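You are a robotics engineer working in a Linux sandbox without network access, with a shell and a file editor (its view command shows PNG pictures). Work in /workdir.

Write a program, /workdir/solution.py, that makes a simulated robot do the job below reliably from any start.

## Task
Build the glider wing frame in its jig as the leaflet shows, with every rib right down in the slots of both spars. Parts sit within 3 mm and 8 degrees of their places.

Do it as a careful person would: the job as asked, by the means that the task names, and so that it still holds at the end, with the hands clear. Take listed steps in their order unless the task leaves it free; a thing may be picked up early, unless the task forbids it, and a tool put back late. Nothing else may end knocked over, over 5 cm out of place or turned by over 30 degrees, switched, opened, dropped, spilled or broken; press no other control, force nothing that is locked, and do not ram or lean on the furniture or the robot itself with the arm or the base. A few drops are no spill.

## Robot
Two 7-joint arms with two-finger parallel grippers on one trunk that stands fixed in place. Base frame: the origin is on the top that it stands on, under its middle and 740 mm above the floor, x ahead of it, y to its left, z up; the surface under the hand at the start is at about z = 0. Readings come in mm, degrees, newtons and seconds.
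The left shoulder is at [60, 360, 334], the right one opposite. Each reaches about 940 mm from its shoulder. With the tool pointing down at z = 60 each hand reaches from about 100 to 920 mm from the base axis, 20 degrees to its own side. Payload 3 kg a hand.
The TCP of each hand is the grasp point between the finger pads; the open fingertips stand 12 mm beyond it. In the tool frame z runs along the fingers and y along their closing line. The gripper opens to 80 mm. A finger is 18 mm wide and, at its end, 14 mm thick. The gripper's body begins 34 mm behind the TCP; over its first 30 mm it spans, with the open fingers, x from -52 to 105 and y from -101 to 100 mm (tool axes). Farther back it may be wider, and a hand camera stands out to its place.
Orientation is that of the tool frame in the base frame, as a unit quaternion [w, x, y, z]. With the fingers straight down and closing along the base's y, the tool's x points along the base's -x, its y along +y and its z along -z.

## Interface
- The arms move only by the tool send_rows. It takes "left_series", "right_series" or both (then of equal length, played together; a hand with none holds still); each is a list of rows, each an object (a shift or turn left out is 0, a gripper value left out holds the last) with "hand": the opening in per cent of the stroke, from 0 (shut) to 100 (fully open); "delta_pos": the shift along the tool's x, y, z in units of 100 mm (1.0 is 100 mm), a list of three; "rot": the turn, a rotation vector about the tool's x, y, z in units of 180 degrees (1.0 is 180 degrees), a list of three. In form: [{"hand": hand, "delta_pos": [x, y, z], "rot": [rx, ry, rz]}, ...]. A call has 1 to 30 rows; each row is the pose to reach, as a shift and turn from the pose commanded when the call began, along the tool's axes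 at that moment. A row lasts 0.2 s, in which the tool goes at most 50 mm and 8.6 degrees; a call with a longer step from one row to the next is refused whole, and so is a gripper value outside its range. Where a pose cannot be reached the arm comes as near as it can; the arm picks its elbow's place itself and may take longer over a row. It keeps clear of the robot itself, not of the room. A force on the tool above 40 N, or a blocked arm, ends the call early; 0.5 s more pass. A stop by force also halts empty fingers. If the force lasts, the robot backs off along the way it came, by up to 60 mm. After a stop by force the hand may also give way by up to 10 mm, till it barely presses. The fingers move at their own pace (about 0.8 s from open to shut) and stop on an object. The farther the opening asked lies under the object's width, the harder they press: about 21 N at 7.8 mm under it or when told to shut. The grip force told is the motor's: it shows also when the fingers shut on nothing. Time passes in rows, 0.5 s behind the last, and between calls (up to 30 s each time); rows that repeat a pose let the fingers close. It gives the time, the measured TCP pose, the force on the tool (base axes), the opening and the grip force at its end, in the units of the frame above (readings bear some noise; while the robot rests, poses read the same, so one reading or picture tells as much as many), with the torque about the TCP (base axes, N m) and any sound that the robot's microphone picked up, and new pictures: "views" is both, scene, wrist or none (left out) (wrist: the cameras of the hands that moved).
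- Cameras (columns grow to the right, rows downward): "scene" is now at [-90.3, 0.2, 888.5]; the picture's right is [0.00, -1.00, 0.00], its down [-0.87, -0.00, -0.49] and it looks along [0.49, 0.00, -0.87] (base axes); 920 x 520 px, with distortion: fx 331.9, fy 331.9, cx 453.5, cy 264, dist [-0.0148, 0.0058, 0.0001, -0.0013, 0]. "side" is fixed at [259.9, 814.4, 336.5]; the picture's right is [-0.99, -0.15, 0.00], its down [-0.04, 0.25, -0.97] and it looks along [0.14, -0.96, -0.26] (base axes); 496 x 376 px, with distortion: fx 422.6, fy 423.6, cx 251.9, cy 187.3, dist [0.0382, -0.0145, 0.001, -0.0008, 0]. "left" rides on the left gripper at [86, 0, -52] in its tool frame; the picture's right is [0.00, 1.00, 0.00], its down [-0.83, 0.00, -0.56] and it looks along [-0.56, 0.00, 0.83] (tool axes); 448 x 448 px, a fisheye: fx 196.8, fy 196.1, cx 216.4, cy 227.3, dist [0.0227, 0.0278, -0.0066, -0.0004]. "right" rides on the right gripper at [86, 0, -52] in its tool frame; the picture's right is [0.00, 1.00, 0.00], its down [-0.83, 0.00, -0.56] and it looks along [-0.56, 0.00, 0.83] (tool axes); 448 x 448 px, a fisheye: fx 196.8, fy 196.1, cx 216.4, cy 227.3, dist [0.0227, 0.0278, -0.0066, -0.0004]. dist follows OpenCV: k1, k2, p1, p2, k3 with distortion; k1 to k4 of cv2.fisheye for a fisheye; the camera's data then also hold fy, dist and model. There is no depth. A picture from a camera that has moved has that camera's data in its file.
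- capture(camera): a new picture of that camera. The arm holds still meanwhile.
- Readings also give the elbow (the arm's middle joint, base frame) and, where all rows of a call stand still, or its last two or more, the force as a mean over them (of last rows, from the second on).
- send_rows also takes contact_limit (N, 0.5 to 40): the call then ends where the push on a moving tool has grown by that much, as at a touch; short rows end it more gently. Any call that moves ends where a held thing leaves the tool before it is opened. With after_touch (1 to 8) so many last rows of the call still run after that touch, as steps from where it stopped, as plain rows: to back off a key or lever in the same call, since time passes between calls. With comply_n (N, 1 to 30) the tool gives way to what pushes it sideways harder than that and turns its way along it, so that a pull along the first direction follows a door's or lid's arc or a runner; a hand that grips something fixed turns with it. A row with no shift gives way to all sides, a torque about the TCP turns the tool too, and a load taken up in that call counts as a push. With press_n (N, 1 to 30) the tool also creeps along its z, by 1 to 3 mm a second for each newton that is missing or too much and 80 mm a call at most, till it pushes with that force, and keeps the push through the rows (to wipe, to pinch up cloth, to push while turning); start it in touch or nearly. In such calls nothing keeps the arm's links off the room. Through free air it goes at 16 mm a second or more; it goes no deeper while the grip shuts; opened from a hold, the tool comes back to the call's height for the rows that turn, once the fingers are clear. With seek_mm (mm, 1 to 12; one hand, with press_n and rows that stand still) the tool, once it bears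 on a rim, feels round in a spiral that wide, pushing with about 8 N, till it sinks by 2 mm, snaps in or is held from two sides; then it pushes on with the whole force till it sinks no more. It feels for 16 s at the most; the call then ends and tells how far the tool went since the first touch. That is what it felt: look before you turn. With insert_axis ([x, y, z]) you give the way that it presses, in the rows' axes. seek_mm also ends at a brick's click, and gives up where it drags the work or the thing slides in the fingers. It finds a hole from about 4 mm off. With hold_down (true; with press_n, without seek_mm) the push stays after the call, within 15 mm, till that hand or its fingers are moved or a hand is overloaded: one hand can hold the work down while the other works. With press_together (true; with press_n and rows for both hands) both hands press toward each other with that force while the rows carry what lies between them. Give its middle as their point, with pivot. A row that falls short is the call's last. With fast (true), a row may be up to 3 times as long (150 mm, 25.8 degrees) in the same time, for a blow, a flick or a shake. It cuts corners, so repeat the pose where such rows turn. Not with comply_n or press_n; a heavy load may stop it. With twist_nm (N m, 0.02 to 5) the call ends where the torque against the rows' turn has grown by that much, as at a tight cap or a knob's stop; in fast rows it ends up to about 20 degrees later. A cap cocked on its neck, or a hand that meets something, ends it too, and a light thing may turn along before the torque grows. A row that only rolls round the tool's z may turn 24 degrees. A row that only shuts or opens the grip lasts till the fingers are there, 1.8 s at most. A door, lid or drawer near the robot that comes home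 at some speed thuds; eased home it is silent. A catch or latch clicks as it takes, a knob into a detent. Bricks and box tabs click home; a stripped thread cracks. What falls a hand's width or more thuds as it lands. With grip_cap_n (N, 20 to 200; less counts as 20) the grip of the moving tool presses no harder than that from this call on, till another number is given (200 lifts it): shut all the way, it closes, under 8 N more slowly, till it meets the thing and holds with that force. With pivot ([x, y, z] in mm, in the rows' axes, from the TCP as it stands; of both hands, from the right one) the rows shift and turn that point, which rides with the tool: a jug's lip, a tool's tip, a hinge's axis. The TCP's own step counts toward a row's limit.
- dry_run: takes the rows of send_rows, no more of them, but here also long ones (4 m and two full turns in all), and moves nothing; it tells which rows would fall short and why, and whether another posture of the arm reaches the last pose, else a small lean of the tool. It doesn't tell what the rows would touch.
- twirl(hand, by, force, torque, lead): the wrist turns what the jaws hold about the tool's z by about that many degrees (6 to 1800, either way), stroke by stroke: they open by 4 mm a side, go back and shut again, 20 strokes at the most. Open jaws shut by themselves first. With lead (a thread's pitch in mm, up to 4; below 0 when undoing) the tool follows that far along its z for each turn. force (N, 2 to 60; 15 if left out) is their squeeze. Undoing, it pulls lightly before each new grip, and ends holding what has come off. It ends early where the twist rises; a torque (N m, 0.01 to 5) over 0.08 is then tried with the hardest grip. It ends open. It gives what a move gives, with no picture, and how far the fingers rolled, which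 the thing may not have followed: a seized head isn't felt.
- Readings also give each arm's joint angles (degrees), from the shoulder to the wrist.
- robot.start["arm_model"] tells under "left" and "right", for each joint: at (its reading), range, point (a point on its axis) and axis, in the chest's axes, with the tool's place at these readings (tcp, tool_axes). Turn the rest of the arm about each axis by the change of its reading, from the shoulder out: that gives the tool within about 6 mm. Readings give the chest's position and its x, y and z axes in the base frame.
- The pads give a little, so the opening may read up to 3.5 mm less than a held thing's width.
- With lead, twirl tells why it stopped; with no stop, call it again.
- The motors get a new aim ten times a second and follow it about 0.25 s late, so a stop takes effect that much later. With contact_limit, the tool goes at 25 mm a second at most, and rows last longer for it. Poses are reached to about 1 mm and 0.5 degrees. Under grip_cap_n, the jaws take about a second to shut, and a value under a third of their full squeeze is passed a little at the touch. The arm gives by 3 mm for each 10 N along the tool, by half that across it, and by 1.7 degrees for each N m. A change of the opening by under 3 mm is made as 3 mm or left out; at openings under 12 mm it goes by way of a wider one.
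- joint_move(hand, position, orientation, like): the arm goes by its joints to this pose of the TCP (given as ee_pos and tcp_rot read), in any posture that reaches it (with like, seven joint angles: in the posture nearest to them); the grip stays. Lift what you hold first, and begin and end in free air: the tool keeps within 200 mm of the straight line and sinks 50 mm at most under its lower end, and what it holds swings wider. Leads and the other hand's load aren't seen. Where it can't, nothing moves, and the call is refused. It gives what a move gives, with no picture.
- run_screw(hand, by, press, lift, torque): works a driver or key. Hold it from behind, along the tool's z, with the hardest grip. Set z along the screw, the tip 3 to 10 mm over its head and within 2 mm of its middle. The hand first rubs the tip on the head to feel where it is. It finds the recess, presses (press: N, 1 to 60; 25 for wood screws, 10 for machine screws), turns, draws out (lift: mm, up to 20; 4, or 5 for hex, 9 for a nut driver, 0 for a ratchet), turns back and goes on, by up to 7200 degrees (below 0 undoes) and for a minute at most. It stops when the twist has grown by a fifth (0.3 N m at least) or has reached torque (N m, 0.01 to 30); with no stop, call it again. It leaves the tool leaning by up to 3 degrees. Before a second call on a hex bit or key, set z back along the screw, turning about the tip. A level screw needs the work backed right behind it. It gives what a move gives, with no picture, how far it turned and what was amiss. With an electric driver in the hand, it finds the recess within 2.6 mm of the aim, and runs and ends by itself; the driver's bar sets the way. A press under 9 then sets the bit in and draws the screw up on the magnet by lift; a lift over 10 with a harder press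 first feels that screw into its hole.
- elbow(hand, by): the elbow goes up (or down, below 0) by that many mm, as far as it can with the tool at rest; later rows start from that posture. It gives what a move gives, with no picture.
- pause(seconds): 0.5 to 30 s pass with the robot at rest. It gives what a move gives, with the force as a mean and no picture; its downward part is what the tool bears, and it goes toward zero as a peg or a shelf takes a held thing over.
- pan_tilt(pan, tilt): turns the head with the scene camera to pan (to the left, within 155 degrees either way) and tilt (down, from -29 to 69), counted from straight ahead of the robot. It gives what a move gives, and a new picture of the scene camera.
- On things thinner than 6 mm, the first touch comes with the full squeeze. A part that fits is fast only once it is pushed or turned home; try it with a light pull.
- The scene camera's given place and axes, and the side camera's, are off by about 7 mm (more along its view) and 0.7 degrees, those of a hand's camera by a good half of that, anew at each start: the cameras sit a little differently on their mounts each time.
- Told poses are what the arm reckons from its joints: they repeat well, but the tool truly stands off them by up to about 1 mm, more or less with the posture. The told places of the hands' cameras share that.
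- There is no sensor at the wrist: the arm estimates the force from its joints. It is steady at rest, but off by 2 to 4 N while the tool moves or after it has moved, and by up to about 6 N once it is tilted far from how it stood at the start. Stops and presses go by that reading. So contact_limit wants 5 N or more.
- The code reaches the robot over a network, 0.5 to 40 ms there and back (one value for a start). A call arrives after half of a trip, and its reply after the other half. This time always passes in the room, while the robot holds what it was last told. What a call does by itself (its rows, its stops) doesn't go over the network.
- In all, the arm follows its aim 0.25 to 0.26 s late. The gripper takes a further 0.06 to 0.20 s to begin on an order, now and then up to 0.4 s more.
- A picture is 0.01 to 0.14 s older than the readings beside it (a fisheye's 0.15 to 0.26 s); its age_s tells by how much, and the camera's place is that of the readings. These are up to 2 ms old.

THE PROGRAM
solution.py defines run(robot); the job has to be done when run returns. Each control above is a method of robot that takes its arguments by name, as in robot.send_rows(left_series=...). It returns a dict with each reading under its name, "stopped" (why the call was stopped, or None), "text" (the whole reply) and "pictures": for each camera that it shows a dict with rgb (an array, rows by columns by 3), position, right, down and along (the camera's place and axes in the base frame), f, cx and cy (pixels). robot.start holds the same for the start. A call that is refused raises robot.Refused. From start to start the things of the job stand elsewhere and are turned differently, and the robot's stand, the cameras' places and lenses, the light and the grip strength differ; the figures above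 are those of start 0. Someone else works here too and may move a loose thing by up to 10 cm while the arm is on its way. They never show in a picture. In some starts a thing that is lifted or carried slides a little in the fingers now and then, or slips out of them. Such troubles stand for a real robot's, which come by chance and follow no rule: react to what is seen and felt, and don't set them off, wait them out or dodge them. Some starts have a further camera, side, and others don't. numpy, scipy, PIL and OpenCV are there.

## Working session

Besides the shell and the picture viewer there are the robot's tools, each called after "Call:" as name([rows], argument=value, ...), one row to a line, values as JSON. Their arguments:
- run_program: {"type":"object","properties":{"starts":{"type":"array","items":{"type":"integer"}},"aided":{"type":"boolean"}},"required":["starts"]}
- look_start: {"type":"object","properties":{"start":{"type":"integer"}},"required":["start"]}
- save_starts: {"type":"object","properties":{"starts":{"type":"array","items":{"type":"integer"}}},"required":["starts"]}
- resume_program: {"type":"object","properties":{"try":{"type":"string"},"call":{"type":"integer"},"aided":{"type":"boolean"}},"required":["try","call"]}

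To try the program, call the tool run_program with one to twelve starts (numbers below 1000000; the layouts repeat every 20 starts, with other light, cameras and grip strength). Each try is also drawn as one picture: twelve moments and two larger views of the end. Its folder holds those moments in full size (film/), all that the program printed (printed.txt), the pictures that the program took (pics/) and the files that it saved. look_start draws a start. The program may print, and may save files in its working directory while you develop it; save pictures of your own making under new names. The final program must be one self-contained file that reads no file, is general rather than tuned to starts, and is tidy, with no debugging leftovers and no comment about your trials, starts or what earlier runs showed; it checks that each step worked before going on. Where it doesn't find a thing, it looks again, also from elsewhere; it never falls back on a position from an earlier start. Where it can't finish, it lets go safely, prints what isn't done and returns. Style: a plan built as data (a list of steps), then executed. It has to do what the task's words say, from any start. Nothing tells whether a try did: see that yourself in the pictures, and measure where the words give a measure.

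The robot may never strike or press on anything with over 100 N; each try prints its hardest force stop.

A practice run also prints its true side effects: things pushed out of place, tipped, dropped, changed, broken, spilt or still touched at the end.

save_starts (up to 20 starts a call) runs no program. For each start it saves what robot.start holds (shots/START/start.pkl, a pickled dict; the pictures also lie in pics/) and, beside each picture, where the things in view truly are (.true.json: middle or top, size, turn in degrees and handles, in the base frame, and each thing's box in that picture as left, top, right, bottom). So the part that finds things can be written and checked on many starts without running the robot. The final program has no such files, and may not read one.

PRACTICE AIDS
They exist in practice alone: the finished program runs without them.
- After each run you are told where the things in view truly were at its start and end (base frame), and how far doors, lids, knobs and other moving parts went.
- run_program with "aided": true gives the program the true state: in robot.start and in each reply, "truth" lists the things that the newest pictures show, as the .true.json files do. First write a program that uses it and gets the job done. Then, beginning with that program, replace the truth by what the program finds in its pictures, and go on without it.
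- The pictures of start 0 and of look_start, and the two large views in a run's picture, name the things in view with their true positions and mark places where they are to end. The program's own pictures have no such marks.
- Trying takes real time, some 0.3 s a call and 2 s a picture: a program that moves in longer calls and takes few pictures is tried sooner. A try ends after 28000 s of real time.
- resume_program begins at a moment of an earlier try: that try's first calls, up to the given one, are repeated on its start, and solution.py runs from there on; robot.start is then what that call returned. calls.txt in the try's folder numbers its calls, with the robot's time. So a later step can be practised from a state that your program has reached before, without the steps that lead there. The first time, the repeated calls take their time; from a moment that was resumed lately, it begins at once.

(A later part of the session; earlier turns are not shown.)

```bash
cd /workdir && sed -n 1,420p solution.py
```

```text
"""Builds the glider wing frame in its jig: spars, ribs, carbon tube and servo saddle, in the leaflet's order.

The head's camera finds the jig, the leaflet and the parts. The hands' cameras, calibrated on the jig's printed lines, measure each
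part before it is gripped and again over its seat. Parts go in by feel, and each is checked in its seat. A part that was moved or
has slipped out of the fingers is looked for again and, if need be, stood up. The steps are listed in PLAN, at the end of the file.
"""
import copy
import itertools
from dataclasses import dataclass

import cv2
import numpy as np
from scipy.ndimage import gaussian_filter1d
from scipy.optimize import least_squares
from scipy.spatial import ConvexHull
from scipy.spatial.transform import Rotation
from scipy.stats import qmc

# ---------------------------------------------------------------- geometry (mm, degrees)

X, Y, Z = np.eye(3)


def turn(axis, degrees):
    return Rotation.from_rotvec(np.radians(degrees) * np.asarray(axis, float)).as_matrix()


def unit(v):
    return v / (np.linalg.norm(v, axis=-1, keepdims=True) + 1e-12)


def dot(a, b):
    return np.einsum('...i,...i', a, b)


def ramp(value, low, high):
    return np.clip((value - low) / (high - low), 0, 1)


class Pose:
    """A rigid motion: first the turn R, then the shift p."""

    def __init__(self, p=(0, 0, 0), R=np.eye(3)):
        self.p, self.R = np.array(p, float), np.array(R, float)

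    def __call__(self, points):
        return np.asarray(points, float) @ self.R.T + self.p

    def __mul__(self, other):
        return Pose(self(other.p), self.R @ other.R)

    def inv(self):
        return Pose(-self.R.T @ self.p, self.R.T)

    def shifted(self, by):
        return Pose(self.p + by, self.R)

    def nudged(self, step):
        """Moved along and about its own axes: three shifts, three turns."""
        return self * Pose(step[:3], Rotation.from_rotvec(np.radians(step[3:6])).as_matrix())

    def to(self, other):
        """The step for nudged() that leads to the other pose."""
        d = self.inv() * other
        return np.r_[d.p, np.degrees(Rotation.from_matrix(d.R).as_rotvec())]

    def off(self, other):
        """Distance and angle to the other pose."""
        return np.linalg.norm(self.to(other).reshape(2, 3), axis=1)

    @property
    def yaw(self):
        return float(np.degrees(np.arctan2(self.R[1, 0], self.R[0, 0])))


class Prism:
    """An outline in its frame's x-z plane (counter-clockwise), drawn out along y from y0 to y1."""

    def __init__(self, outline, y0, y1, frame=Pose()):
        self.outline, self.frame = np.array(outline, float), frame
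        self.low = np.insert(self.outline.min(0), 1, y0)
        self.high = np.insert(self.outline.max(0), 1, y1)
        self.hull = ConvexHull(self.outline).equations
        self.mask = np.zeros(np.ceil((self.high - self.low)[::-2] * 4 + 9).astype(int), np.uint8)
        cv2.fillPoly(self.mask, [np.round((self.outline - self.low[::2] + 1) * 64).astype(np.int32)], 1, shift=4)
        self.mask = cv2.erode(self.mask, np.ones((3, 3), np.uint8))

    def blocks(self, start, end):
        """Which of the sight lines from the points start to the point end pass through it."""
        way = np.where(np.abs(end - start) < 1e-6, 1e-6, end - start)
        a, b = (self.low + 0.2 - start) / way, (self.high - 0.2 - start) / way
        enter, leave = np.minimum(a, b).max(1).clip(0), np.maximum(a, b).min(1).clip(None, 1)
        hit = enter < leave
        if hit.any():
            t = enter[hit, None] + (leave - enter)[hit, None] * np.linspace(0, 1, 24)
            inside = start[hit, None] + way[hit, None] * t[..., None]
            cell = np.round((inside - self.low + 1) * 4).astype(int)
            hit[hit] = self.mask[cell[..., 2], cell[..., 0]].any(1)
        return hit

    def edges(self, spacing):
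        """Rows of a point on an edge, the edge's direction and the normals of its two faces; and a weight for each row.

        A long straight edge weighs no more than one of 16 points.
        """
        corners = np.insert(self.outline, 1, 0, axis=1)
        sides = np.roll(corners, -1, 0) - corners
        normals = np.cross(Y, unit(sides))
        y0, y1 = self.low[1], self.high[1]
        edges = []
        for corner, side, normal, before in zip(corners, sides, normals, np.roll(normals, 1, 0)):
            n = int(round(np.linalg.norm(side) / spacing))
            edges += [[(corner + (i + 0.5) / n * side + y * Y, unit(side), normal, s * Y) for i in range(n)]
                      for y, s in ((y0, -1), (y1, 1))]
            n = max(int(12.5 / spacing), int(round((y1 - y0) / spacing)), 1)
            edges.append([(corner + y * Y, Y, normal, before) for y in np.linspace(y0, y1, n + 2)[1:-1]])
        rows = np.array([row for edge in edges for row in edge]) @ self.frame.R.T
        rows[:, 0] += self.frame.p
        return rows, [min(1, 16 / len(edge)) for edge in edges for _ in edge]

    def skin(self, spacing):
        """Points spread evenly over the surface, and the normals there."""
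        def spread(width, height):
            return qmc.Halton(2, scramble=False).random(int(width * height / spacing**2)) * (width, height)

        size, corners = self.high - self.low, np.insert(np.r_[self.outline, self.outline[:1]], 1, 0, axis=1)
        sides = np.diff(corners, axis=0)
        begins = np.r_[0, np.cumsum(np.linalg.norm(sides, axis=1))]
        rows = [((self.low[0] + x, y, self.low[2] + z), s * Y) for x, z in spread(*size[::2])
                if self.mask[int(4 * z + 4.5), int(4 * x + 4.5)] for y, s in ((self.low[1], -1), (self.high[1], 1))]
        for way, y in spread(begins[-1], size[1]):
            n = np.searchsorted(begins, way, side='right') - 1
            rows.append((corners[n] + (way - begins[n]) * unit(sides[n]) + (self.low[1] + y) * Y, np.cross(Y, unit(sides[n]))))
        points, normals = np.array(rows).transpose(1, 0, 2)
        return self.frame(points), normals @ self.frame.R.T


def box(x0, x1, y0, y1, z0, z1, frame=Pose()):
    return Prism([(x0, z0), (x1, z0), (x1, z1), (x0, z1)], y0, y1, frame)


class Shape:
    """A body made of prisms, with points along its edges."""

    def __init__(self, *prisms, spacing=2.5):
        self.prisms = prisms
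        rows, self.weight = map(np.concatenate, zip(*[prism.edges(spacing) for prism in prisms]))
        self.points, self.along, self.face_a, self.face_b = rows.transpose(1, 0, 2)

    def lengthwise(self):
        """The shape for a view along it: edges that run with the view, close to its middle, do not count."""
        return self.weighted((np.abs(self.along[:, 1]) > 0.9) | (np.abs(self.points[:, 1]) > 10))

    def crosswise(self):
        """The shape with more weight on its slots and ends, which tell which way round it lies."""
        return self.weighted(1 + 2 * (np.abs(self.along[:, 0]) < 0.5))

    def weighted(self, factors):
        shape = copy.copy(self)
        shape.weight = self.weight * factors
        return shape


def joined(bodies):
    """One shape made of the bodies, a list of (shape, pose)."""
    return Shape(*[Prism(p.outline, p.low[1], p.high[1], pose * p.frame) for shape, pose in bodies for p in shape.prisms])


def hidden(points, eye, bodies):
    """Which points are hidden from the eye by the bodies."""
    out = np.zeros(len(points), bool)
    for shape, pose in bodies:
        for prism in shape.prisms:
            back = (pose * prism.frame).inv()
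            out |= prism.blocks(back(points), back(eye))
    return out


def clearance(points, bodies):
    """About the least distance from the points to the hulls of the bodies' prisms; below 0 where they overlap."""
    least = np.inf
    for shape, pose in bodies:
        for prism in shape.prisms:
            local = (pose * prism.frame).inv()(points)
            beyond = np.maximum(prism.low - local, local - prism.high)
            to_box = np.linalg.norm(beyond.clip(0), axis=1) + beyond.max(1).clip(None, 0)
            if to_box.min() < least:
                least = min(least, np.maximum(to_box, (local[:, ::2] @ prism.hull[:, :2].T + prism.hull[:, 2]).max(1)).min())
    return least


def between(start, end, pace, turn_pace):
    """Evenly spaced poses from start (left out) to end, at most pace and turn_pace apart."""
    step = start.to(end)
    count = int(np.ceil(max(*(start.off(end) / (pace, turn_pace)), 1)))
    return [start.nudged(step * (n + 1) / count) for n in range(count)]


def path(start, goals, pace, turn_pace):
    return [pose for a, b in zip((start, *goals), goals) for pose in between(a, b, pace, turn_pace)]


# ---------------------------------------------------------------- vision


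@dataclass(frozen=True)
class Paint:
    """A colour: its tint under white light, and its brightness against the surroundings."""
    tint: tuple
    leeway: float
    darkest: float = 0.0
    brightest: float = 99.0

    @property
    def needs_light(self):
        """Whether it is told by being brighter than the table, which holds only on faces that look up."""
        return self.darkest > 1


class View:
    """A picture in linear light, with its lens and the camera's pose (axes: right, down, along)."""

    def __init__(self, picture):
        self.pose = Pose(picture['position'], np.c_[picture['right'], picture['down'], picture['along']])
        self.focal = np.array([picture['f'], picture.get('fy', picture['f'])])
        self.centre = np.array([picture['cx'], picture['cy']])
        self.dist = np.asarray(picture['dist'], float)
        self.fisheye = picture.get('model') == 'fisheye'
        self.rgb = np.asarray(picture['rgb'], np.uint8)
        self.light = cv2.GaussianBlur((self.rgb.astype(np.float32) / 255) ** 2.2, (0, 0), 0.7) + 5e-4
        self.covers = []

    def project(self, points):
        x, y, z = np.moveaxis(self.pose.inv()(points), -1, 0)
        k = self.dist
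        if self.fisheye:
            r = np.hypot(x, y) + 1e-9
            t = np.minimum(np.arctan2(r, z), 1.6)
            s = t * (1 + t**2 * (k[0] + t**2 * (k[1] + t**2 * (k[2] + t**2 * k[3])))) / r
            u, v = x * s, y * s
        else:
            x, y = (np.clip(c / np.maximum(z, 1.0), -2, 2) for c in (x, y))
            r2 = x * x + y * y
            s = 1 + r2 * (k[0] + r2 * (k[1] + r2 * k[4]))
            u = x * s + 2 * k[2] * x * y + k[3] * (r2 + 2 * x * x)
            v = y * s + k[2] * (r2 + 2 * y * y) + 2 * k[3] * x * y
        return np.stack([u, v], -1) * self.focal + self.centre

    def inside(self, pixels):
        height, width = self.rgb.shape[:2]
        ok = (pixels > 3).all(-1) & (pixels < (width - 4, height - 4)).all(-1)
        return ok & (np.linalg.norm(pixels - self.centre, axis=-1) < (1.1 if self.fisheye else 2) * self.focal[0])

    def shows(self, points, bodies):
        """Which points are in the picture and hidden neither by the hand nor by the bodies."""
        ok = self.inside(self.project(points))
        ok[ok] = ~hidden(points[ok], self.pose.p, self.covers + bodies)
        return ok

    def read(self, pixels, image):
        """The image's values at these pixels, in the pixels' shape."""
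        flat = pixels.reshape(-1, 2).astype(np.float32)
        grid = np.resize(flat, (len(flat) // 1024 + 1, 1024, 2))
        values = cv2.remap(image, grid, None, cv2.INTER_LINEAR, borderMode=cv2.BORDER_REPLICATE)
        return values.reshape(grid.shape[0] * 1024, -1)[:len(flat)].reshape(pixels.shape[:-1] + image.shape[2:])

    def likeness(self, paint):
        """An image, 0 to 1, of how much each pixel looks like the paint."""
        level = self.light.mean(2)
        tint = self.light / level[..., None]
        greyish = (np.ptp(tint, axis=2) < 0.8) & (tint[..., 1] < 1.1) & (level > 0.01) & (level < 0.8)
        tint = tint / np.median(tint[greyish], axis=0)
        tint = tint / tint.mean(2, keepdims=True) - 1
        wanted = np.array(paint.tint) - 1
        strength = np.clip(tint @ wanted / (wanted @ wanted + 1e-6), 0.65, 1.5)
        miss = np.linalg.norm(tint - strength[..., None] * wanted, axis=2)
        window = 2 * int(70 * self.focal[0] / max(self.pose.p[2] * 1.2, 100)) + 1
        ground = np.where(greyish, level, np.median(level[greyish])) if paint.needs_light and self.fisheye else level.clip(0, 1)
        around = cv2.medianBlur((255 * ground ** (1 / 2.2)).astype(np.uint8), window)
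        contrast = level / ((around / 255) ** 2.2 + 1e-3)
        lit = ramp(contrast, 0.7 * paint.darkest, paint.darkest + 1e-3) * ramp(-contrast, -1.8 * paint.brightest, -paint.brightest)
        return (lit * np.exp(-((miss / paint.leeway) ** 2))).astype(np.float32)

    def uncovered(self, bodies):
        """An image that is 0 where the hand or the bodies are, and 1 elsewhere."""
        height, width = self.rgb.shape[:2]
        pixels = np.stack(np.meshgrid(np.arange(1.0, width + 1, 3), np.arange(1.0, height + 1, 3)), -1)
        lens = cv2.fisheye if self.fisheye else cv2
        rays = lens.undistortPoints(((pixels - self.centre) / self.focal).reshape(-1, 1, 2), np.eye(3), self.dist)[:, 0]
        far = self.pose(2000 * unit(np.c_[rays, np.ones(len(rays))]))
        free = ~hidden(far, self.pose.p, self.covers + bodies).reshape(pixels.shape[:2])
        return cv2.erode(free.repeat(3, 0).repeat(3, 1)[:height, :width].astype(np.uint8), np.ones((3, 3), np.uint8))

    def evidence(self, paint, bodies):
        """An image of three layers, all 0 on the bodies: for or against the paint, and twice the direction of edges as cosine and sine."""
        light = 116 * self.light / (cv2.GaussianBlur(self.light.mean(2), (0, 0), 4)[..., None] + 0.004) ** 0.55
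        down, right = np.gradient(light, axis=(0, 1))
        double = ((right + 1j * down) ** 2).sum(2)
        double *= ramp(np.abs(double) ** 0.5, 1.5, 5) / (np.abs(double) + 1e-6)
        shown = self.uncovered(bodies) * self.inside(np.indices(double.shape[::-1]).T)
        return (np.dstack([self.likeness(paint) - 0.35, double.real, double.imag]) * shown[..., None]).astype(np.float32)


def sweep(views, paint, probes, others, centre, span, cell, yaws, lifts=(0,)):
    """Slides a pattern of probes (x, y, z, weight) over the table, within span of the centre.

    Returns the peaks, best first, as (score, pose).
    """
    images = [view.likeness(paint) * view.uncovered(others) for view in views]
    n, margin = int(span / cell), int(np.hypot(*probes[:, :2].T).max() / cell) + 2
    ticks = cell * np.arange(-n - margin, n + margin + 1)
    ground = np.stack(np.meshgrid(centre[0] + ticks, centre[1] + ticks, [0.0], indexing='ij'), -1)[:, :, 0]
    layers = {}

    def layer(z):
        if z not in layers:
            pixels = [view.project(ground + z * Z) for view in views]
            inside = [view.inside(p) for view, p in zip(views, pixels)]
            total = sum(view.read(p, image) * ok for view, p, image, ok in zip(views, pixels, images, inside))
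            layers[z] = (total / np.maximum(sum(inside), 1)).astype(np.float32)
        return layers[z]

    poses = list(itertools.product(lifts, yaws))
    best, which = np.full((2 * n + 1,) * 2, -9, np.float32), np.zeros((2 * n + 1,) * 2, int)
    for number, (lift, yaw) in enumerate(poses):
        score = np.zeros_like(best)
        cells = np.round(probes[:, :3] @ turn(Z, yaw).T[:, :2] / cell).astype(int) + margin
        for (i, j), (z, weight) in zip(cells, probes[:, 2:]):
            score = cv2.scaleAdd(layer(cell * round((z + lift) / cell))[i:i + 2 * n + 1, j:j + 2 * n + 1], weight, score)
        which[score > best] = number
        best = np.maximum(best, score)
    peaks = np.argwhere((best == cv2.dilate(best, np.ones((9, 9), np.uint8))) & (best > 0.1))
    found = []
    for i, j in sorted(peaks, key=lambda ij: -best[tuple(ij)])[:60]:
        lift, yaw = poses[which[i, j]]
        found.append((float(best[i, j]), Pose(ground[i + margin, j + margin] + lift * Z, turn(Z, yaw))))
    return found


def settle(kind, pose, views, maps, spread, rounds):
    """Draws poses of a part about this one, round by round nearer to those in which it covers its paint and lies on edges.

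    maps: what View.evidence() gives for each view. spread: how far each of the six steps, about the part's middle, may be off.
    Returns the merit and the pose.
    """
    draw, mean, scatter = np.random.default_rng(0), np.zeros(6), np.diag(np.square(spread))
    centred, shape, some = pose * Pose(kind.middle), kind.shape.crosswise(), slice(None, None, len(kind.shape.points) // 150 | 1)
    for _ in range(rounds):
        steps = draw.multivariate_normal(mean, scatter, 150)
        turns = (centred.R @ Rotation.from_rotvec(np.radians(steps[:, 3:])).as_matrix()).transpose(0, 2, 1)
        skin, edge = ((points - kind.middle) @ turns + centred(steps[:, None, :3]) for points in (kind.skin[0], shape.points[some]))
        facing = kind.skin[1] @ turns
        along, face_a, face_b = (vectors[some] @ turns for vectors in (shape.along, shape.face_a, shape.face_b))
        merit = 0.05 * edge[..., 2].min(1).clip(None, 0)
        telling = ramp(facing[..., 2], 0.2, 0.6) if kind.paint.needs_light else 1
        for view, evidence in zip(views, maps):
            painted = telling * dot(facing, unit(view.pose.p - skin)).clip(0) * view.read(view.project(skin), evidence)[..., 0]
            a, b = (dot(face, unit(view.pose.p - edge)) > 0 for face in (face_a, face_b))
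            pixels = view.project(edge)
            u, v = np.moveaxis(unit(view.project(edge + along) - pixels), -1, 0)
            _, cos, sin = np.moveaxis(view.read(pixels, evidence), -1, 0)
            weight = shape.weight[some] * ((a != b) + 0.3 * (a & b))
            merit += (3 * painted.mean(1) + (weight * ((v * v - u * u) * cos - 2 * u * v * sin)).sum(1) / weight.sum(1)) / len(views)
        best = np.argsort(-merit)[:20]
        mean, scatter = steps[best].mean(0), 0.7 * np.cov(steps[best].T) + 0.3 * scatter
    return merit[best].mean(), centred.nudged(mean) * Pose(-kind.middle)


def image_normals(view, points, along):
    pixels = view.project(points)
    tangent = unit(view.project(points + 0.2 * along) - pixels)
    return pixels, np.stack([-tangent[..., 1], tangent[..., 0]], -1)


def summit(values, steps, best):
    """Where each row of values peaks, to a fraction of a step, given the index best of its top."""
    left, top, right = (values[np.arange(len(best)), best + i] for i in (-1, 0, 1))
    return steps[best] + 0.5 * (steps[1] - steps[0]) * ((left - right) / (left - 2 * top + right - 1e-9)).clip(-1, 1), top


def profiles(view, pixels, normals, steps):
    """The light along each normal, scaled so that its differences count about as grey levels do."""
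    light = view.read(pixels[:, None] + normals[:, None] * steps[:, None], view.light)
    return 116 * light / (light.mean((1, 2), keepdims=True) + 0.004) ** 0.55


def edge_profiles(view, pixels, normals, reach):
    """Offsets (px) along the normals, the change of colour at each, and where that change peaks."""
    steps = np.arange(-reach - 1.0, reach + 1.01, 0.5)
    light = profiles(view, pixels, normals, steps)
    slope = np.linalg.norm(light[:, 2:] - light[:, :-2], axis=2)
    peaks = np.pad((slope[:, 1:-1] >= slope[:, :-2]) & (slope[:, 1:-1] >= slope[:, 2:]), ((0, 0), (1, 1)))
    return steps[1:-1], slope, peaks


def find_edges(view, pixels, normals, reach):
    """Offset (px) and strength of the best colour edge along each normal."""
    steps, slope, peaks = edge_profiles(view, pixels, normals, reach)
    merit = peaks * np.sqrt(slope) * np.exp(-0.5 * (steps / reach) ** 2)
    offset, strength = summit(slope, steps, merit.argmax(1).clip(1))
    return offset, strength * peaks.any(1)


def find_lines(view, pixels, normals, reach):
    """Offset (px) and strength of the clearest thin line along each normal."""
    steps = np.arange(-reach - 4.0, reach + 4.01, 0.5)
    beside = normals[:, ::-1] * (1, -1)
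    light = gaussian_filter1d(np.mean([profiles(view, pixels + s * beside, normals, steps) for s in (-1, 0, 1)], 0), 2, axis=1)
    mid = light[:, 7:-7]
    ridge = np.sqrt(((mid - light[:, :-14]) * (mid - light[:, 14:])).sum(2).clip(0))
    return summit(ridge, steps[7:-7], ridge[:, 1:-1].argmax(1) + 1)


def seen_edges(shape, pose, view, others):
    """The shape's edge points that the view shows.

    Returns their pixels, their outward normals, how far each of the six steps moves them along these,
    which of them lie on the silhouette, and their weights.
    """
    sight = unit(pose.inv()(view.pose.p) - shape.points)
```

```bash
cd /workdir && sed -n 420,860p solution.py
```

```text
    sight = unit(pose.inv()(view.pose.p) - shape.points)
    a, b = (sight * shape.face_a).sum(1), (sight * shape.face_b).sum(1)
    rim = (a > 0) != (b > 0)
    crease = (np.minimum(a, b) > 0.2) & ((shape.face_a * shape.face_b).sum(1) < 0.6)
    index = np.flatnonzero((rim | crease) & (np.abs((sight * shape.along).sum(1)) < 0.97))
    index = index[view.shows(pose(shape.points[index] + 0.4 * sight[index]), [(shape, pose)] + others)]
    points = shape.points[index]
    pixels, normals = image_normals(view, pose(points), shape.along[index] @ pose.R.T)
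    outward = view.project(pose(points + 0.1 * (shape.face_a + shape.face_b)[index])) - pixels
    normals[(normals * outward).sum(1) < 0] *= -1
    slope = [((view.project(pose.nudged(0.01 * e)(points)) - pixels) * normals).sum(1) / 0.01 for e in np.eye(6)]
    return pixels, normals, np.stack(slope, 1), rim[index], shape.weight[index]


def align(shape, paint, pose, views, others, spans, blur=1.0, doubt=0.01):
    """Tries a grid of steps, up to spans either way, for the shape that lies best on edges and round the paint.

    doubt is what a step to the end of a span costs.
    """
    count = min(41, int(3e4 ** (1 / np.count_nonzero(spans)))) | 1
    steps = np.array(list(itertools.product(*[np.linspace(-span, span, count if span else 1) for span in spans])), np.float32)
    score = -doubt * ((steps / np.maximum(spans, 1e-3)) ** 2).sum(1)
    for view in views:
        pixels, normals, slope, rim, worth = seen_edges(shape, pose, view, others)
        offsets, change, peaks = edge_profiles(view, pixels, normals, 40)
        painted = view.read(pixels[:, None] + normals[:, None] * offsets[:, None], view.likeness(paint))
        enclosed = rim[:, None] * (np.roll(painted, 4, 1) - np.roll(painted, -4, 1))
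        merit = gaussian_filter1d(5 * blur * peaks * ramp(change, 2, 8) + 0.5 * enclosed, 2 * blur, axis=1)
        for row, moves in zip(merit * worth[:, None], slope):
            score += np.interp(steps @ moves, offsets, row) / max(worth.sum(), 50)
    return pose.nudged(steps[score.argmax()])


def refine(shape, pose, views, others, freedom, reaches=(3, 2, 2, 1.5, 1.5)):
    """Fits the shape's edges to the views. freedom: how far each of the six steps may be off.

    Returns the pose and the share of its edges that the views bear out.
    """
    first, freedom = pose, np.maximum(np.asarray(freedom, float), 1e-3)
    for reach in reaches:
        found = []
        for view in views:
            pixels, normals, slope, _, worth = seen_edges(shape, pose, view, others)
            found.append((slope, worth, *find_edges(view, pixels, normals, reach)))
        slope, worth, offset, strength = map(np.concatenate, zip(*found))
        step, drift = np.zeros(6), first.to(pose)
        for _ in range(4):
            miss = offset - slope @ step
            weight = worth * ramp(strength, 2, 10) / (1 + (miss / (0.25 * reach)) ** 2) ** 2
            step = np.linalg.solve((slope.T * weight) @ slope + np.diag(freedom**-2), (slope.T * weight) @ offset - drift / freedom**2)
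        pose = pose.nudged(step)
    return pose, worth[(np.abs(miss) < 0.8) & (strength > 3)].sum() / max(worth.sum(), 20 * len(views))


def make_out(kind, views, guesses, masks, others):
    """Looks for a part, however it lies, within two hands' widths of the first of the guesses.

    Returns poses that it may have, the likeliest first, each with how well it fits.
    """
    maps = [view.evidence(kind.paint, masks) for view in views]
    coarse, fine = ([cv2.GaussianBlur(image, (0, 0), blur) for image in maps] for blur in (2.5, 1))
    peaks = []
    for probes, lifts, count in ((kind.bar, range(4, 50, 8), 4), (kind.pattern - (*kind.middle, 0), range(12, 45, 8), 6)):
        for _, peak in sweep(views, kind.paint, probes, masks, guesses[0](kind.middle), 150, 2, range(0, 180, 2), lifts)[:12]:
            if len(peaks) < count and all(np.linalg.norm(other.inv()(peak.p) * (0.3, 1, 0)) > 10 for other in peaks):
                peaks.append(peak)
    poses = guesses + [peak * Pose(-R @ kind.middle, R) for peak in peaks for R in kind.tumbles]
    spread = np.array((8, 4, 4, 15, 500 / kind.length, 500 / kind.length))
    for images, scale, rounds, keep in ((coarse, 1, 2, 16), (coarse, 0.7, 4, 6)):
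        fits = sorted((settle(kind, pose, views, images, scale * spread, rounds) for pose in poses), key=lambda fit: -fit[0])
        poses = []
        for _, pose in fits:
            if len(poses) < keep and not any(kind.alike(pose, other) for other in poses):
                poses.append(pose)
    fits = []
    for pose in poses:
        pose = align(kind.painted, kind.paint, pose, views, others + [(kind.shape, pose)], (20, 0, 0, 0, 0, 0))
        merit, pose = settle(kind, pose, views, fine, 0.3 * spread, 6)
        pose, share = refine(kind.shape.crosswise(), pose, views, others, np.r_[2, 2, 2, spread[3:] / 3])
        fits.append((pose, (share + merit) / 2))
    return sorted(fits, key=lambda fit: -fit[1])


def fit_lines(lines, pose, views, others, freedom, camera_freedom, reaches):
    """Fits printed lines (points, directions) to the views, and with them the camera's seat on its mount.

    The views' poses are corrected. Returns the pose and the share of the lines that was found.
    """
    leeway = np.maximum(np.r_[freedom, camera_freedom], 1e-3)
    told = [view.pose for view in views]

    def settle(steps):
        for view, at in zip(views, told):
            view.pose = at.nudged(steps[6:])
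        return pose.nudged(steps[:6])

    def misses(steps):
        at = settle(steps)
        return np.concatenate([((view.project(at(points)) - pixels) * normals).sum(1) * weight
                               for view, (points, pixels, normals, weight) in zip(views, found)] + [0.2 * steps / leeway])

    steps = np.zeros(12)
    for reach in reaches:
        at, found = settle(steps), []
        for view in views:
            points, along = (a[view.shows(at(lines[0]), others)] for a in lines)
            pixels, normals = image_normals(view, at(points), along @ at.R.T)
            offset, strength = find_lines(view, pixels, normals, reach)
            found.append((points, pixels + offset[:, None] * normals, normals, ramp(strength, 1, 4)))
        steps = least_squares(misses, steps, x_scale=leeway, loss='cauchy', f_scale=reach / 6, max_nfev=25).x
    matched = (np.abs(misses(steps)[:-12]) < 0.8) & (np.concatenate([f[3] for f in found]) > 0.5)
    return settle(steps), matched.sum() / max(len(matched), 50)


# ---------------------------------------------------------------- the kit, as measured

ORANGE = Paint((2.45, 0.49, 0.07), 0.35, darkest=0.25)
WHITE = Paint((1.0, 1.0, 1.0), 0.25, darkest=1.9)
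BLUE = Paint((0.19, 0.65, 2.16), 0.4)
YELLOW = Paint((1.85, 1.1, 0.05), 0.25)
GREEN = Paint((0.7, 1.25, 1.05), 0.14)
LIGHT_WOOD = Paint((1.45, 1.02, 0.53), 0.2, darkest=0.4)
DARK_WOOD = Paint((1.74, 0.83, 0.43), 0.16, brightest=0.7)
BLACK = Paint((1.0, 1.0, 1.0), 0.45, brightest=0.35)
INK = Paint((0.85, 1.1, 1.05), 0.4, brightest=0.55)

# The jig's frame: the origin is on the board, in the middle of the main spar's line; x points to the rear spar.
BOARD_HEIGHT = 9.0
REAR_AT, TUBE_AT, TUBE_SEAT = 62.0, 22.0, 19.0
STATIONS = {30: 200, 90: 180, 150: 160}


def slot(at, width, mouth, floor):
    """Outline of a slot with a chamfered mouth, as met when going round the part."""
    s = np.sign(floor - mouth)
    side = [(width / 2 + 0.8, mouth), (width / 2, mouth + 1.2 * s), (width / 2, floor)]
    return [(at - s * a, b) for a, b in side] + [(at + s * a, b) for a, b in side[::-1]]


def spar_shape(height):
    slots = [p for at in (150, 90, 30, -30, -90, -150) for p in slot(at, 6.8, height, height / 2)]
    return Shape(Prism([(-170, 0), (170, 0), (170, height)] + slots + [(-170, height)], -2.5, 2.5))


def rib_top(x, chord, height):
    """Height of a rib's upper edge at x behind its main notch."""
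    s = np.clip(x / chord + 0.3, 0, 1)
    nose = 0.3 + 0.7 * np.sqrt(np.clip(1 - (1 - s / 0.3) ** 2, 0, 1))
    tail = 0.03 + 9.7 * (0.2969 * s**0.5 - 0.126 * s - 0.3516 * s**2 + 0.2843 * s**3 - 0.1015 * s**4)
    return height * np.where(s < 0.3, nose, tail) + np.interp(s, (0, 0.07, 0.25, 0.43, 0.8, 1), (-0.15, -0.4, 0, -0.25, 0, 0.4))


def rib_shape(chord, height):
    s = np.array([0, .004, .012, .025, .05, .08, .12, .17, .23, .3, .37, .45, .55, .65, .75, .85, .93, 1])
    x = (s - 0.3) * chord
    under = [(a, 0.3 * height * (1 - np.sqrt(1 - (1 - b / 0.17) ** 2))) for a, b in zip(x, s) if 0 < b < 0.18]
    top = [(a, rib_top(a, chord, height)) for a in x[::-1] if abs(a - TUBE_AT) > 7]
    notch = slot(TUBE_AT, 8.8, rib_top(TUBE_AT, chord, height), TUBE_SEAT)
    top = [p for p in top if p[0] > TUBE_AT] + notch + [p for p in top if p[0] < TUBE_AT]
    return Shape(Prism(under + slot(0, 5.8, 0, 10.3) + slot(REAR_AT, 5.8, 0, 7.3) + [(x[-1], 0)] + top, -3, 3))


def strokes(*ends):
    """Points and directions along printed lines, each given by its two ends."""
    rows = [(p, unit(np.subtract(b, a))) for a, b in ends for p in np.linspace(a, b, int(np.linalg.norm(np.subtract(b, a)) / 5) + 1)]
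    return np.array(rows).transpose(1, 0, 2)


def pattern(yes, no):
    """Probes for sweep(): places that have the paint, and places that have not."""
    return np.array([(*p, 1 / len(yes)) for p in yes] + [(*p, -1 / len(no)) for p in no])


def rectangle(x0, x1, y0, y1, z, step=20):
    xs, ys = (np.arange(a + step / 2, b, step) for a, b in ((x0, x1), (y0, y1)))
    return [(x, y, z) for x in xs for y in (y0, y1)] + [(x, y, z) for x in (x0, x1) for y in ys]


def top_pattern(shape):
    """Probes along the top of an upright part, beside it and beyond its ends."""
    x, y, z = shape.points.T
    ridge = [(at, z[np.abs(x - at) < 4].max()) for at in np.linspace(x.min() + 4, x.max() - 4, 14)]
    beyond = [(at + s * d, top) for s, (at, top) in ((-1, ridge[0]), (1, ridge[-1])) for d in (11, 15, 19, 23)]

    def pairs(places, apart):
        return [(at, s * apart, top) for at, top in places for s in (-1, 1)]

    return pattern(pairs(ridge, 0.6 * y.max()), pairs(ridge[::2], y.max() + 7) + pairs(beyond, 0.6 * y.max()))


def borders(panels, scale):
    """Points along the borders of the leaflet's panels, drawn to this scale about their middles."""
    corners = np.array(panels, float)
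    corners = scale * corners + (1 - scale) * corners.mean(1, keepdims=True)
    points = np.concatenate([corners + t * (np.roll(corners, 1, 1) - corners) for t in (0.2, 0.5, 0.8)])
    return SHEET(np.insert(points.reshape(-1, 2), 2, 0, axis=1))


JIG_SHAPE = Shape(box(-75, 155, -195, 195, -BOARD_HEIGHT, 0), spacing=20)
JIG_RIM = Shape(*[box(x, x + 5, -195, 195, -BOARD_HEIGHT, 0) for x in (-75, 150)], spacing=1000)
JIG_PATTERN = pattern(rectangle(-63, 143, -183, 183, 0, 40) + [(x, y, 0) for x in (-10, 10, 23, 52, 72, 85) for y in (-60, 0, 60)],
                      rectangle(-73, 153, -193, 193, 0, 40) + [(x, y, 0) for x in (0, REAR_AT) for y in range(-160, 161, 40)])
JIG_LINES = strokes(*[((a, s * y, 0), (b, s * y, 0)) for y, chord in STATIONS.items() for s in (-1, 1)
                      for a, b in ((5 - 0.3 * chord, -8), (8, 54), (70, 0.7 * chord - 5))],
                    *[((x, a, 0), (x, b, 0)) for x in (0, REAR_AT) for a, b in ((-82, -38), (-22, 22), (38, 82))])

# The rails of the racks beside and behind the jig, which the fingers keep off.
RAILS = Shape(*[box(x0, x1, *sorted((s * y0, s * y1)), -BOARD_HEIGHT, top) for s in (-1, 1)
                for x0, x1, y0, y1, top in ((180, 280, 110, 130, 1), (54, 72, 241, 359, -1), (154, 172, 241, 359, -1))], spacing=20)

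# Beyond the racks the hands stay above the height of a carton, and they never leave the bench sideways.
KEEP_OUT = Shape(*[box(-900, 900, *sorted((s * near, s * 1500)), -100, top) for s in (-1, 1) for near, top in ((415, 45), (475, 1500))],
                 spacing=1000)

# The leaflet's frame: the origin is on the table, under the middle of the sheet's foot; x points away from the reader.
SHEET = Pose((0, 0, 6), turn(Y, -60))
LEAFLET_SHAPE = Shape(box(0, 300, -210, 210, -120, 0, SHEET), box(0, 193, -210, 210, 0, 4), spacing=20)
DARK_PANELS = [[(225, 196), (262, 167), (226, 75), (190, 103)], [(50, 62), (86, 31), (50, -61), (14, -30)],
               [(79, -75), (79, -192), (12, -192), (12, -75)]]
LEAFLET_PATTERN = pattern(borders(DARK_PANELS, 0.85), borders(DARK_PANELS, 1.15))


CUBE_TURNS = Rotation.create_group('O').as_matrix().round()


@dataclass(eq=False)
class Kind:
    """A kind of part. Its frame: x along it, y across it, z up from its underside."""
    name: str
    paint: Paint
    shape: Shape    # the first prism bears the paint
    count: int
    width: float    # between the fingers
    grip: tuple     # where the TCP is on it
    openings: tuple
    leans: list     # (pitch, roll, yaw) that the hand may have on it, the best first
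    reversible: bool = True

    def __post_init__(self):
        self.painted = Shape(self.shape.prisms[0])
        self.pattern = top_pattern(self.painted)
        low, high = self.painted.points.min(0), self.painted.points.max(0)
        self.middle, self.length = (low + high) / 2, high[0] - low[0]
        self.skin = self.shape.prisms[0].skin(7)
        xs, beyond = np.linspace(-0.45, 0.45, 14) * self.length, [s * (self.length / 2 + d) for s in (-1, 1) for d in (10, 15, 20, 25)]
        self.bar = pattern([(x, 0, 0) for x in xs], [(x, y, 0) for x in xs[::2] for y in (-30, 30)] + [(x, 0, 0) for x in beyond])
        self.slender = self.length > 100
        self.sides = [R for R in CUBE_TURNS if R[0, 0] or not self.slender]
        self.tumbles = [R @ turn(X if self.slender else Z, half)
                        for R in self.sides if R[0, 0] >= 0 or not self.reversible for half in (0, 45)]
        self.stations = np.arange(10, self.length - (5 if self.reversible else 30), 16) - self.length / 2 if self.slender else [0]

    def turned(self, pose, yaw):
        """The pose turned about the part's middle."""
        return pose * Pose(self.middle - turn(Z, yaw) @ self.middle, turn(Z, yaw))

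    def twins(self, pose):
        """The poses in which the part looks the same as in this one."""
        return [pose, self.turned(pose, 180)] if self.reversible else [pose]

    def upright(self, pose, ground=BOARD_HEIGHT):
        """The part standing at the height ground, with the place and the turn of this pose."""
        R = turn(Z, pose.yaw)
        return Pose((pose(self.middle) - R @ self.middle) * (1, 1, 0) + ground * Z, R)

    def apart(self, pose, other):
        """How far apart, seen from above, the part's middles are in two poses."""
        return np.linalg.norm((pose(self.middle) - other(self.middle))[:2])

    def alike(self, pose, other):
        """Whether the part lies about the same in two poses, but for a shift along itself."""
        shift = (pose(self.middle) - other(self.middle)) @ pose.R
        return np.linalg.norm(shift[1:]) < 4 and any(twin.off(other)[1] < 15 for twin in self.twins(pose))

    def squared(self, pose):
        """The pose without a slight roll, which the fingers undo. Of a square part, any face will do for the top."""
        roll = np.degrees(np.arctan2(pose.R[2, 1], pose.R[2, 2]))
        lean, slight = ((roll + 45) % 90 - 45, 20) if self.middle[2] == self.width / 2 else (roll, 10)
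        R = pose.R @ turn(X, lean * (abs(lean) > slight) - roll)
        return Pose(pose(self.middle) - R @ self.middle, R)

    def needs_turning(self, held):
        """Whether one hand alone cannot stand up a part that is held so."""
        return self.slender and held.R[2, 2] > -0.5

    def hold(self, R, station):
        """A hold with the tool's axes R, this far along the part from its middle.

        Returns the pose, in the part's frame, of fingertips that just reach both faces to be gripped; and the width between these.
        """
        tips = Pose(self.middle + station * X, R)
        points = tips.inv()(self.shape.points)
        _, y, z = points[np.abs(points[:, 0]) < 9].T
        return tips * Pose((0, (y.min() + y.max()) / 2, max(z[y < y.min() + 1].min(), z[y > y.max() - 1].min()))), np.ptp(y)

    def next_hold(self, held):
        """The hold by which the other hand takes over a part that is held so: a quarter turn nearer its top. None if there is no room."""
        x, _, z = held.inv().R.T
        way = np.sign(x[0])
        station = held.inv().p[0] - self.middle[0] - way * (70 + 110 * max(0, way * z[0]))
        side = max((R for R in self.sides if R[0, 0] == way and abs(R[:, 2] @ z) < 0.5), key=lambda R: R[2, 2])
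        return self.hold(side @ turn(Y, 180), station) if self.stations[0] <= station <= self.stations[-1] else None


def rib_kind(name, paint, chord, height):
    return Kind(name, paint, rib_shape(chord, height), 2, 6, (3.5, 0, 30), (20, 14), PITCHES, reversible=False)


ACROSS = Pose(R=turn(Z, 90))
PITCHES = [(pitch, 0, 0) for pitch in (14, 19, 7)]
ROLLS = [(0, side * roll, 0) for roll in (0, 8, 14, 19, 23, 27) for side in (1, -1)]
ANY_LEANS = sorted(itertools.product((0, 10, -10, -20, -28), (0, 10, -10), (0, 15, -15, 28, -28)),
                   key=lambda lean: np.abs(lean) @ (1, 2, 1))
SADDLE_SHAPE = Shape(Prism([(-20, 0)] + slot(0, 5.8, 0, 15) + [(20, 0), (20, 17), (-20, 17)], -26, 26, ACROSS),
                     box(-10.5, 10.5, -6, 6, 17, 35), box(-15, 15, -6, 6, 17, 20), box(-14.5, 14.5, -2.5, 2.5, 38, 40))

MAIN_SPAR = Kind('main spar', LIGHT_WOOD, spar_shape(20), 1, 5, (0, 0, 20), (22, 27, 16), ROLLS)
REAR_SPAR = Kind('rear spar', DARK_WOOD, spar_shape(14), 1, 5, (0, 0, 14), (22, 16), ROLLS)
ORANGE_RIB = rib_kind('orange rib', ORANGE, 200, 31)
WHITE_RIB = rib_kind('white rib', WHITE, 180, 29)
BLUE_RIB = rib_kind('blue rib', BLUE, 160, 27)
TUBE = Kind('carbon tube', BLACK, Shape(box(-170, 170, -4, 4, 0, 8)), 1, 8, (0, 0, 15), (18, 14, 12), ROLLS)
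SADDLE = Kind('servo saddle', YELLOW, SADDLE_SHAPE, 1, 12, (0, 0, 34), (34,), ANY_LEANS)
KINDS = [MAIN_SPAR, REAR_SPAR, ORANGE_RIB, WHITE_RIB, BLUE_RIB, TUBE, SADDLE]


# ---------------------------------------------------------------- the arms

HAND_POINTS = Shape(
    Prism([(-102, -100), (102, -100), (102, -48), (98, -39), (88, -33.5), (-88, -33.5), (-98, -39), (-102, -48)], -26, 26, ACROSS),
    Prism([(26, -100), (108, -85), (108, -45), (72, -45)], -15, 15),
    box(-54, -26, -16, 16, -84, -42),
    Prism([(50 * np.cos(a), 50 * np.sin(a)) for a in np.radians(range(0, 360, 45))], -260, -100, Pose(R=turn(X, 90))),
    spacing=12).points
WRIST_RADIUS = 60
HANDS_APART = 160
ROWS_TO_STOP = 3
FINGER_POINTS = Shape(Prism([(0, 12), (0, -34), (26, -34), (26, -28), (14, -5), (14, 12)], -9, 9, ACROSS), spacing=3).points


def finger_points(opening):
    one = FINGER_POINTS + Y * opening / 2
    return np.r_[one, one * (1, -1, 1)]


def hand_cover(gap):
    """Palm and fingers as they hide things from the hand's camera, a little generous."""
    sections = [(11, gap / 2 - 0.3, gap / 2 + 17, -10, 13.5), (12, gap / 2 + 1, gap / 2 + 28, -36, -9)]
    fingers = [box(-half, half, *sorted((s * inner, s * outer)), z0, z1) for half, inner, outer, z0, z1 in sections for s in (-1, 1)]
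    return Shape(*fingers, box(-30, 26, -104, 104, -110, -31), spacing=100)


def attitude(yaw=0, pitch=0, roll=0):
    """The tool pointing down, then turned and leant. Unturned, it has its camera on the robot's side."""
    return turn(Z, yaw) @ turn(Y, pitch) @ turn(X, roll) @ turn(Y, 180)


def heading(tool):
    return float(np.degrees(np.arctan2(-tool.R[0, 1], tool.R[1, 1])))


class Trouble(Exception):
    """Something did not go as planned."""


class Arm:
    """One arm: its readings, the pose it was last sent to, its camera and what it holds."""

    def __init__(self, robot, side):
        self.robot, self.side = robot, side
        self.sign = 1 if side == 'left' else -1
        self.shoulder, self.bias = np.array([60, 360 * self.sign, 334]), np.zeros(3)
        self.read(robot.start)
        self.aim = self.pose
        self.mount = self.pose.inv() * View(robot.start['pictures'][side]).pose
        self.kind = self.held = self.dropped = None

    def read(self, reply):
        w, *xyz = reply[f'{self.side}_tcp_rot']
        self.pose = Pose(reply[f'{self.side}_ee_pos'] + self.bias, Rotation.from_quat([*xyz, w]).as_matrix())
        self.push = reply[f'{self.side}_force'][2]
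        self.gap = reply[f'{self.side}_finger_gap']
        self.joints = list(reply[f'{self.side}_joint angles'])
        self.elbow_out = self.sign * (reply[f'{self.side}_elbow'][1] - self.shoulder[1])

    def correct(self, shift):
        """Shifts all readings, so that both arms agree on where things are."""
        self.bias, self.pose, self.aim = self.bias + shift, self.pose.shifted(shift), self.aim.shifted(shift)

    def twist(self, tool):
        """About the last joint's angle in this pose."""
        x, y, _ = tool.p - self.shoulder
        return (self.sign * (heading(tool) - np.degrees(np.arctan2(y, x))) + 225) % 360 - 225

    def wrist(self, tool):
        """About where the forearm ends in this pose: the middle of the wrist's hinge, and its two ends."""
        flange, axis = tool((0, 0, -207)), tool.R[:, 2]
        elbow = (self.shoulder + flange) / 2 + (0, -60 * self.sign, 400)
        hinge = unit(np.cross(axis, elbow - flange))
        return flange + 88 * np.cross(hinge, axis) + np.outer((0, -80, 80), hinge)

    def strain(self, tool):
        """By how many mm or degrees the pose lies outside the arm's easy reach, in which the upper arm hardly leans back."""
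        reach, twist = self.wrist(tool)[0] - self.shoulder, self.twist(tool)
        span = np.linalg.norm(reach)
        back = np.degrees(np.arcsin(reach[2] / span) + np.arccos(np.clip((span**2 - 47600) / (653 * span), -1, 1))) - 75
        return max(0, 235 - span, span - 690, back - 14, twist - 115, -195 - twist)

    def send(self, poses, opening=None, **options):
        """Sends the tool through the poses, one to a row, and returns the last reply."""
        hand, way = {} if opening is None else {'hand': opening / 0.8}, [self.aim] + poses
        for first in range(0, len(poses), 30):
            some = poses[first:first + 30]
            rows = [{'delta_pos': (step[:3] / 100).tolist(), 'rot': (step[3:] / 180).tolist(), **hand} for step in map(self.aim.to, some)]
            reply = self.robot.send_rows(**{f'{self.side}_series': rows}, **options)
            self.read(reply)
            self.aim = self.pose if reply['stopped'] else some[-1]
            if reply['stopped']:
                break
        if self.kind and self.gap < 2:
            row = np.argmin([self.pose.off(pose)[0] for pose in way])
            self.dropped, self.kind = (self.kind, way[max(row - ROWS_TO_STOP, 0)] * self.held), None
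            raise Trouble(f'the {self.dropped[0].name} has slipped out of the fingers')
        return reply

    def move(self, *goals, pace=45, opening=None, **options):
        """Moves through free air by way of the goals, and checks that the hand has arrived."""
        stopped = self.send(path(self.aim, goals, pace, 8), opening, **options)['stopped']
        if stopped or (self.aim.off(self.pose) > (4, 3)).any():
            self.aim = self.pose
            raise Trouble(f'the {self.side} hand did not arrive ({stopped or "out of reach"})')
        self.aim = self.aim.nudged(0.4 * self.aim.to(self.pose))

    def cruise(self, goals, pace, opening):
        """Moves a long way in stages, between which it keeps the elbow from swinging out."""
        poses = path(self.aim, goals, 0.9 * pace, 7.2)
        while poses:
            swing, lift, roll = self.joints[:3]
            if self.elbow_out > 22 or (abs(roll) > 35 and lift < 20) or (swing > 32 and lift < 5):
                self.unwind(20 if lift > 5 else 0)
            swing = abs(self.joints[0])
```

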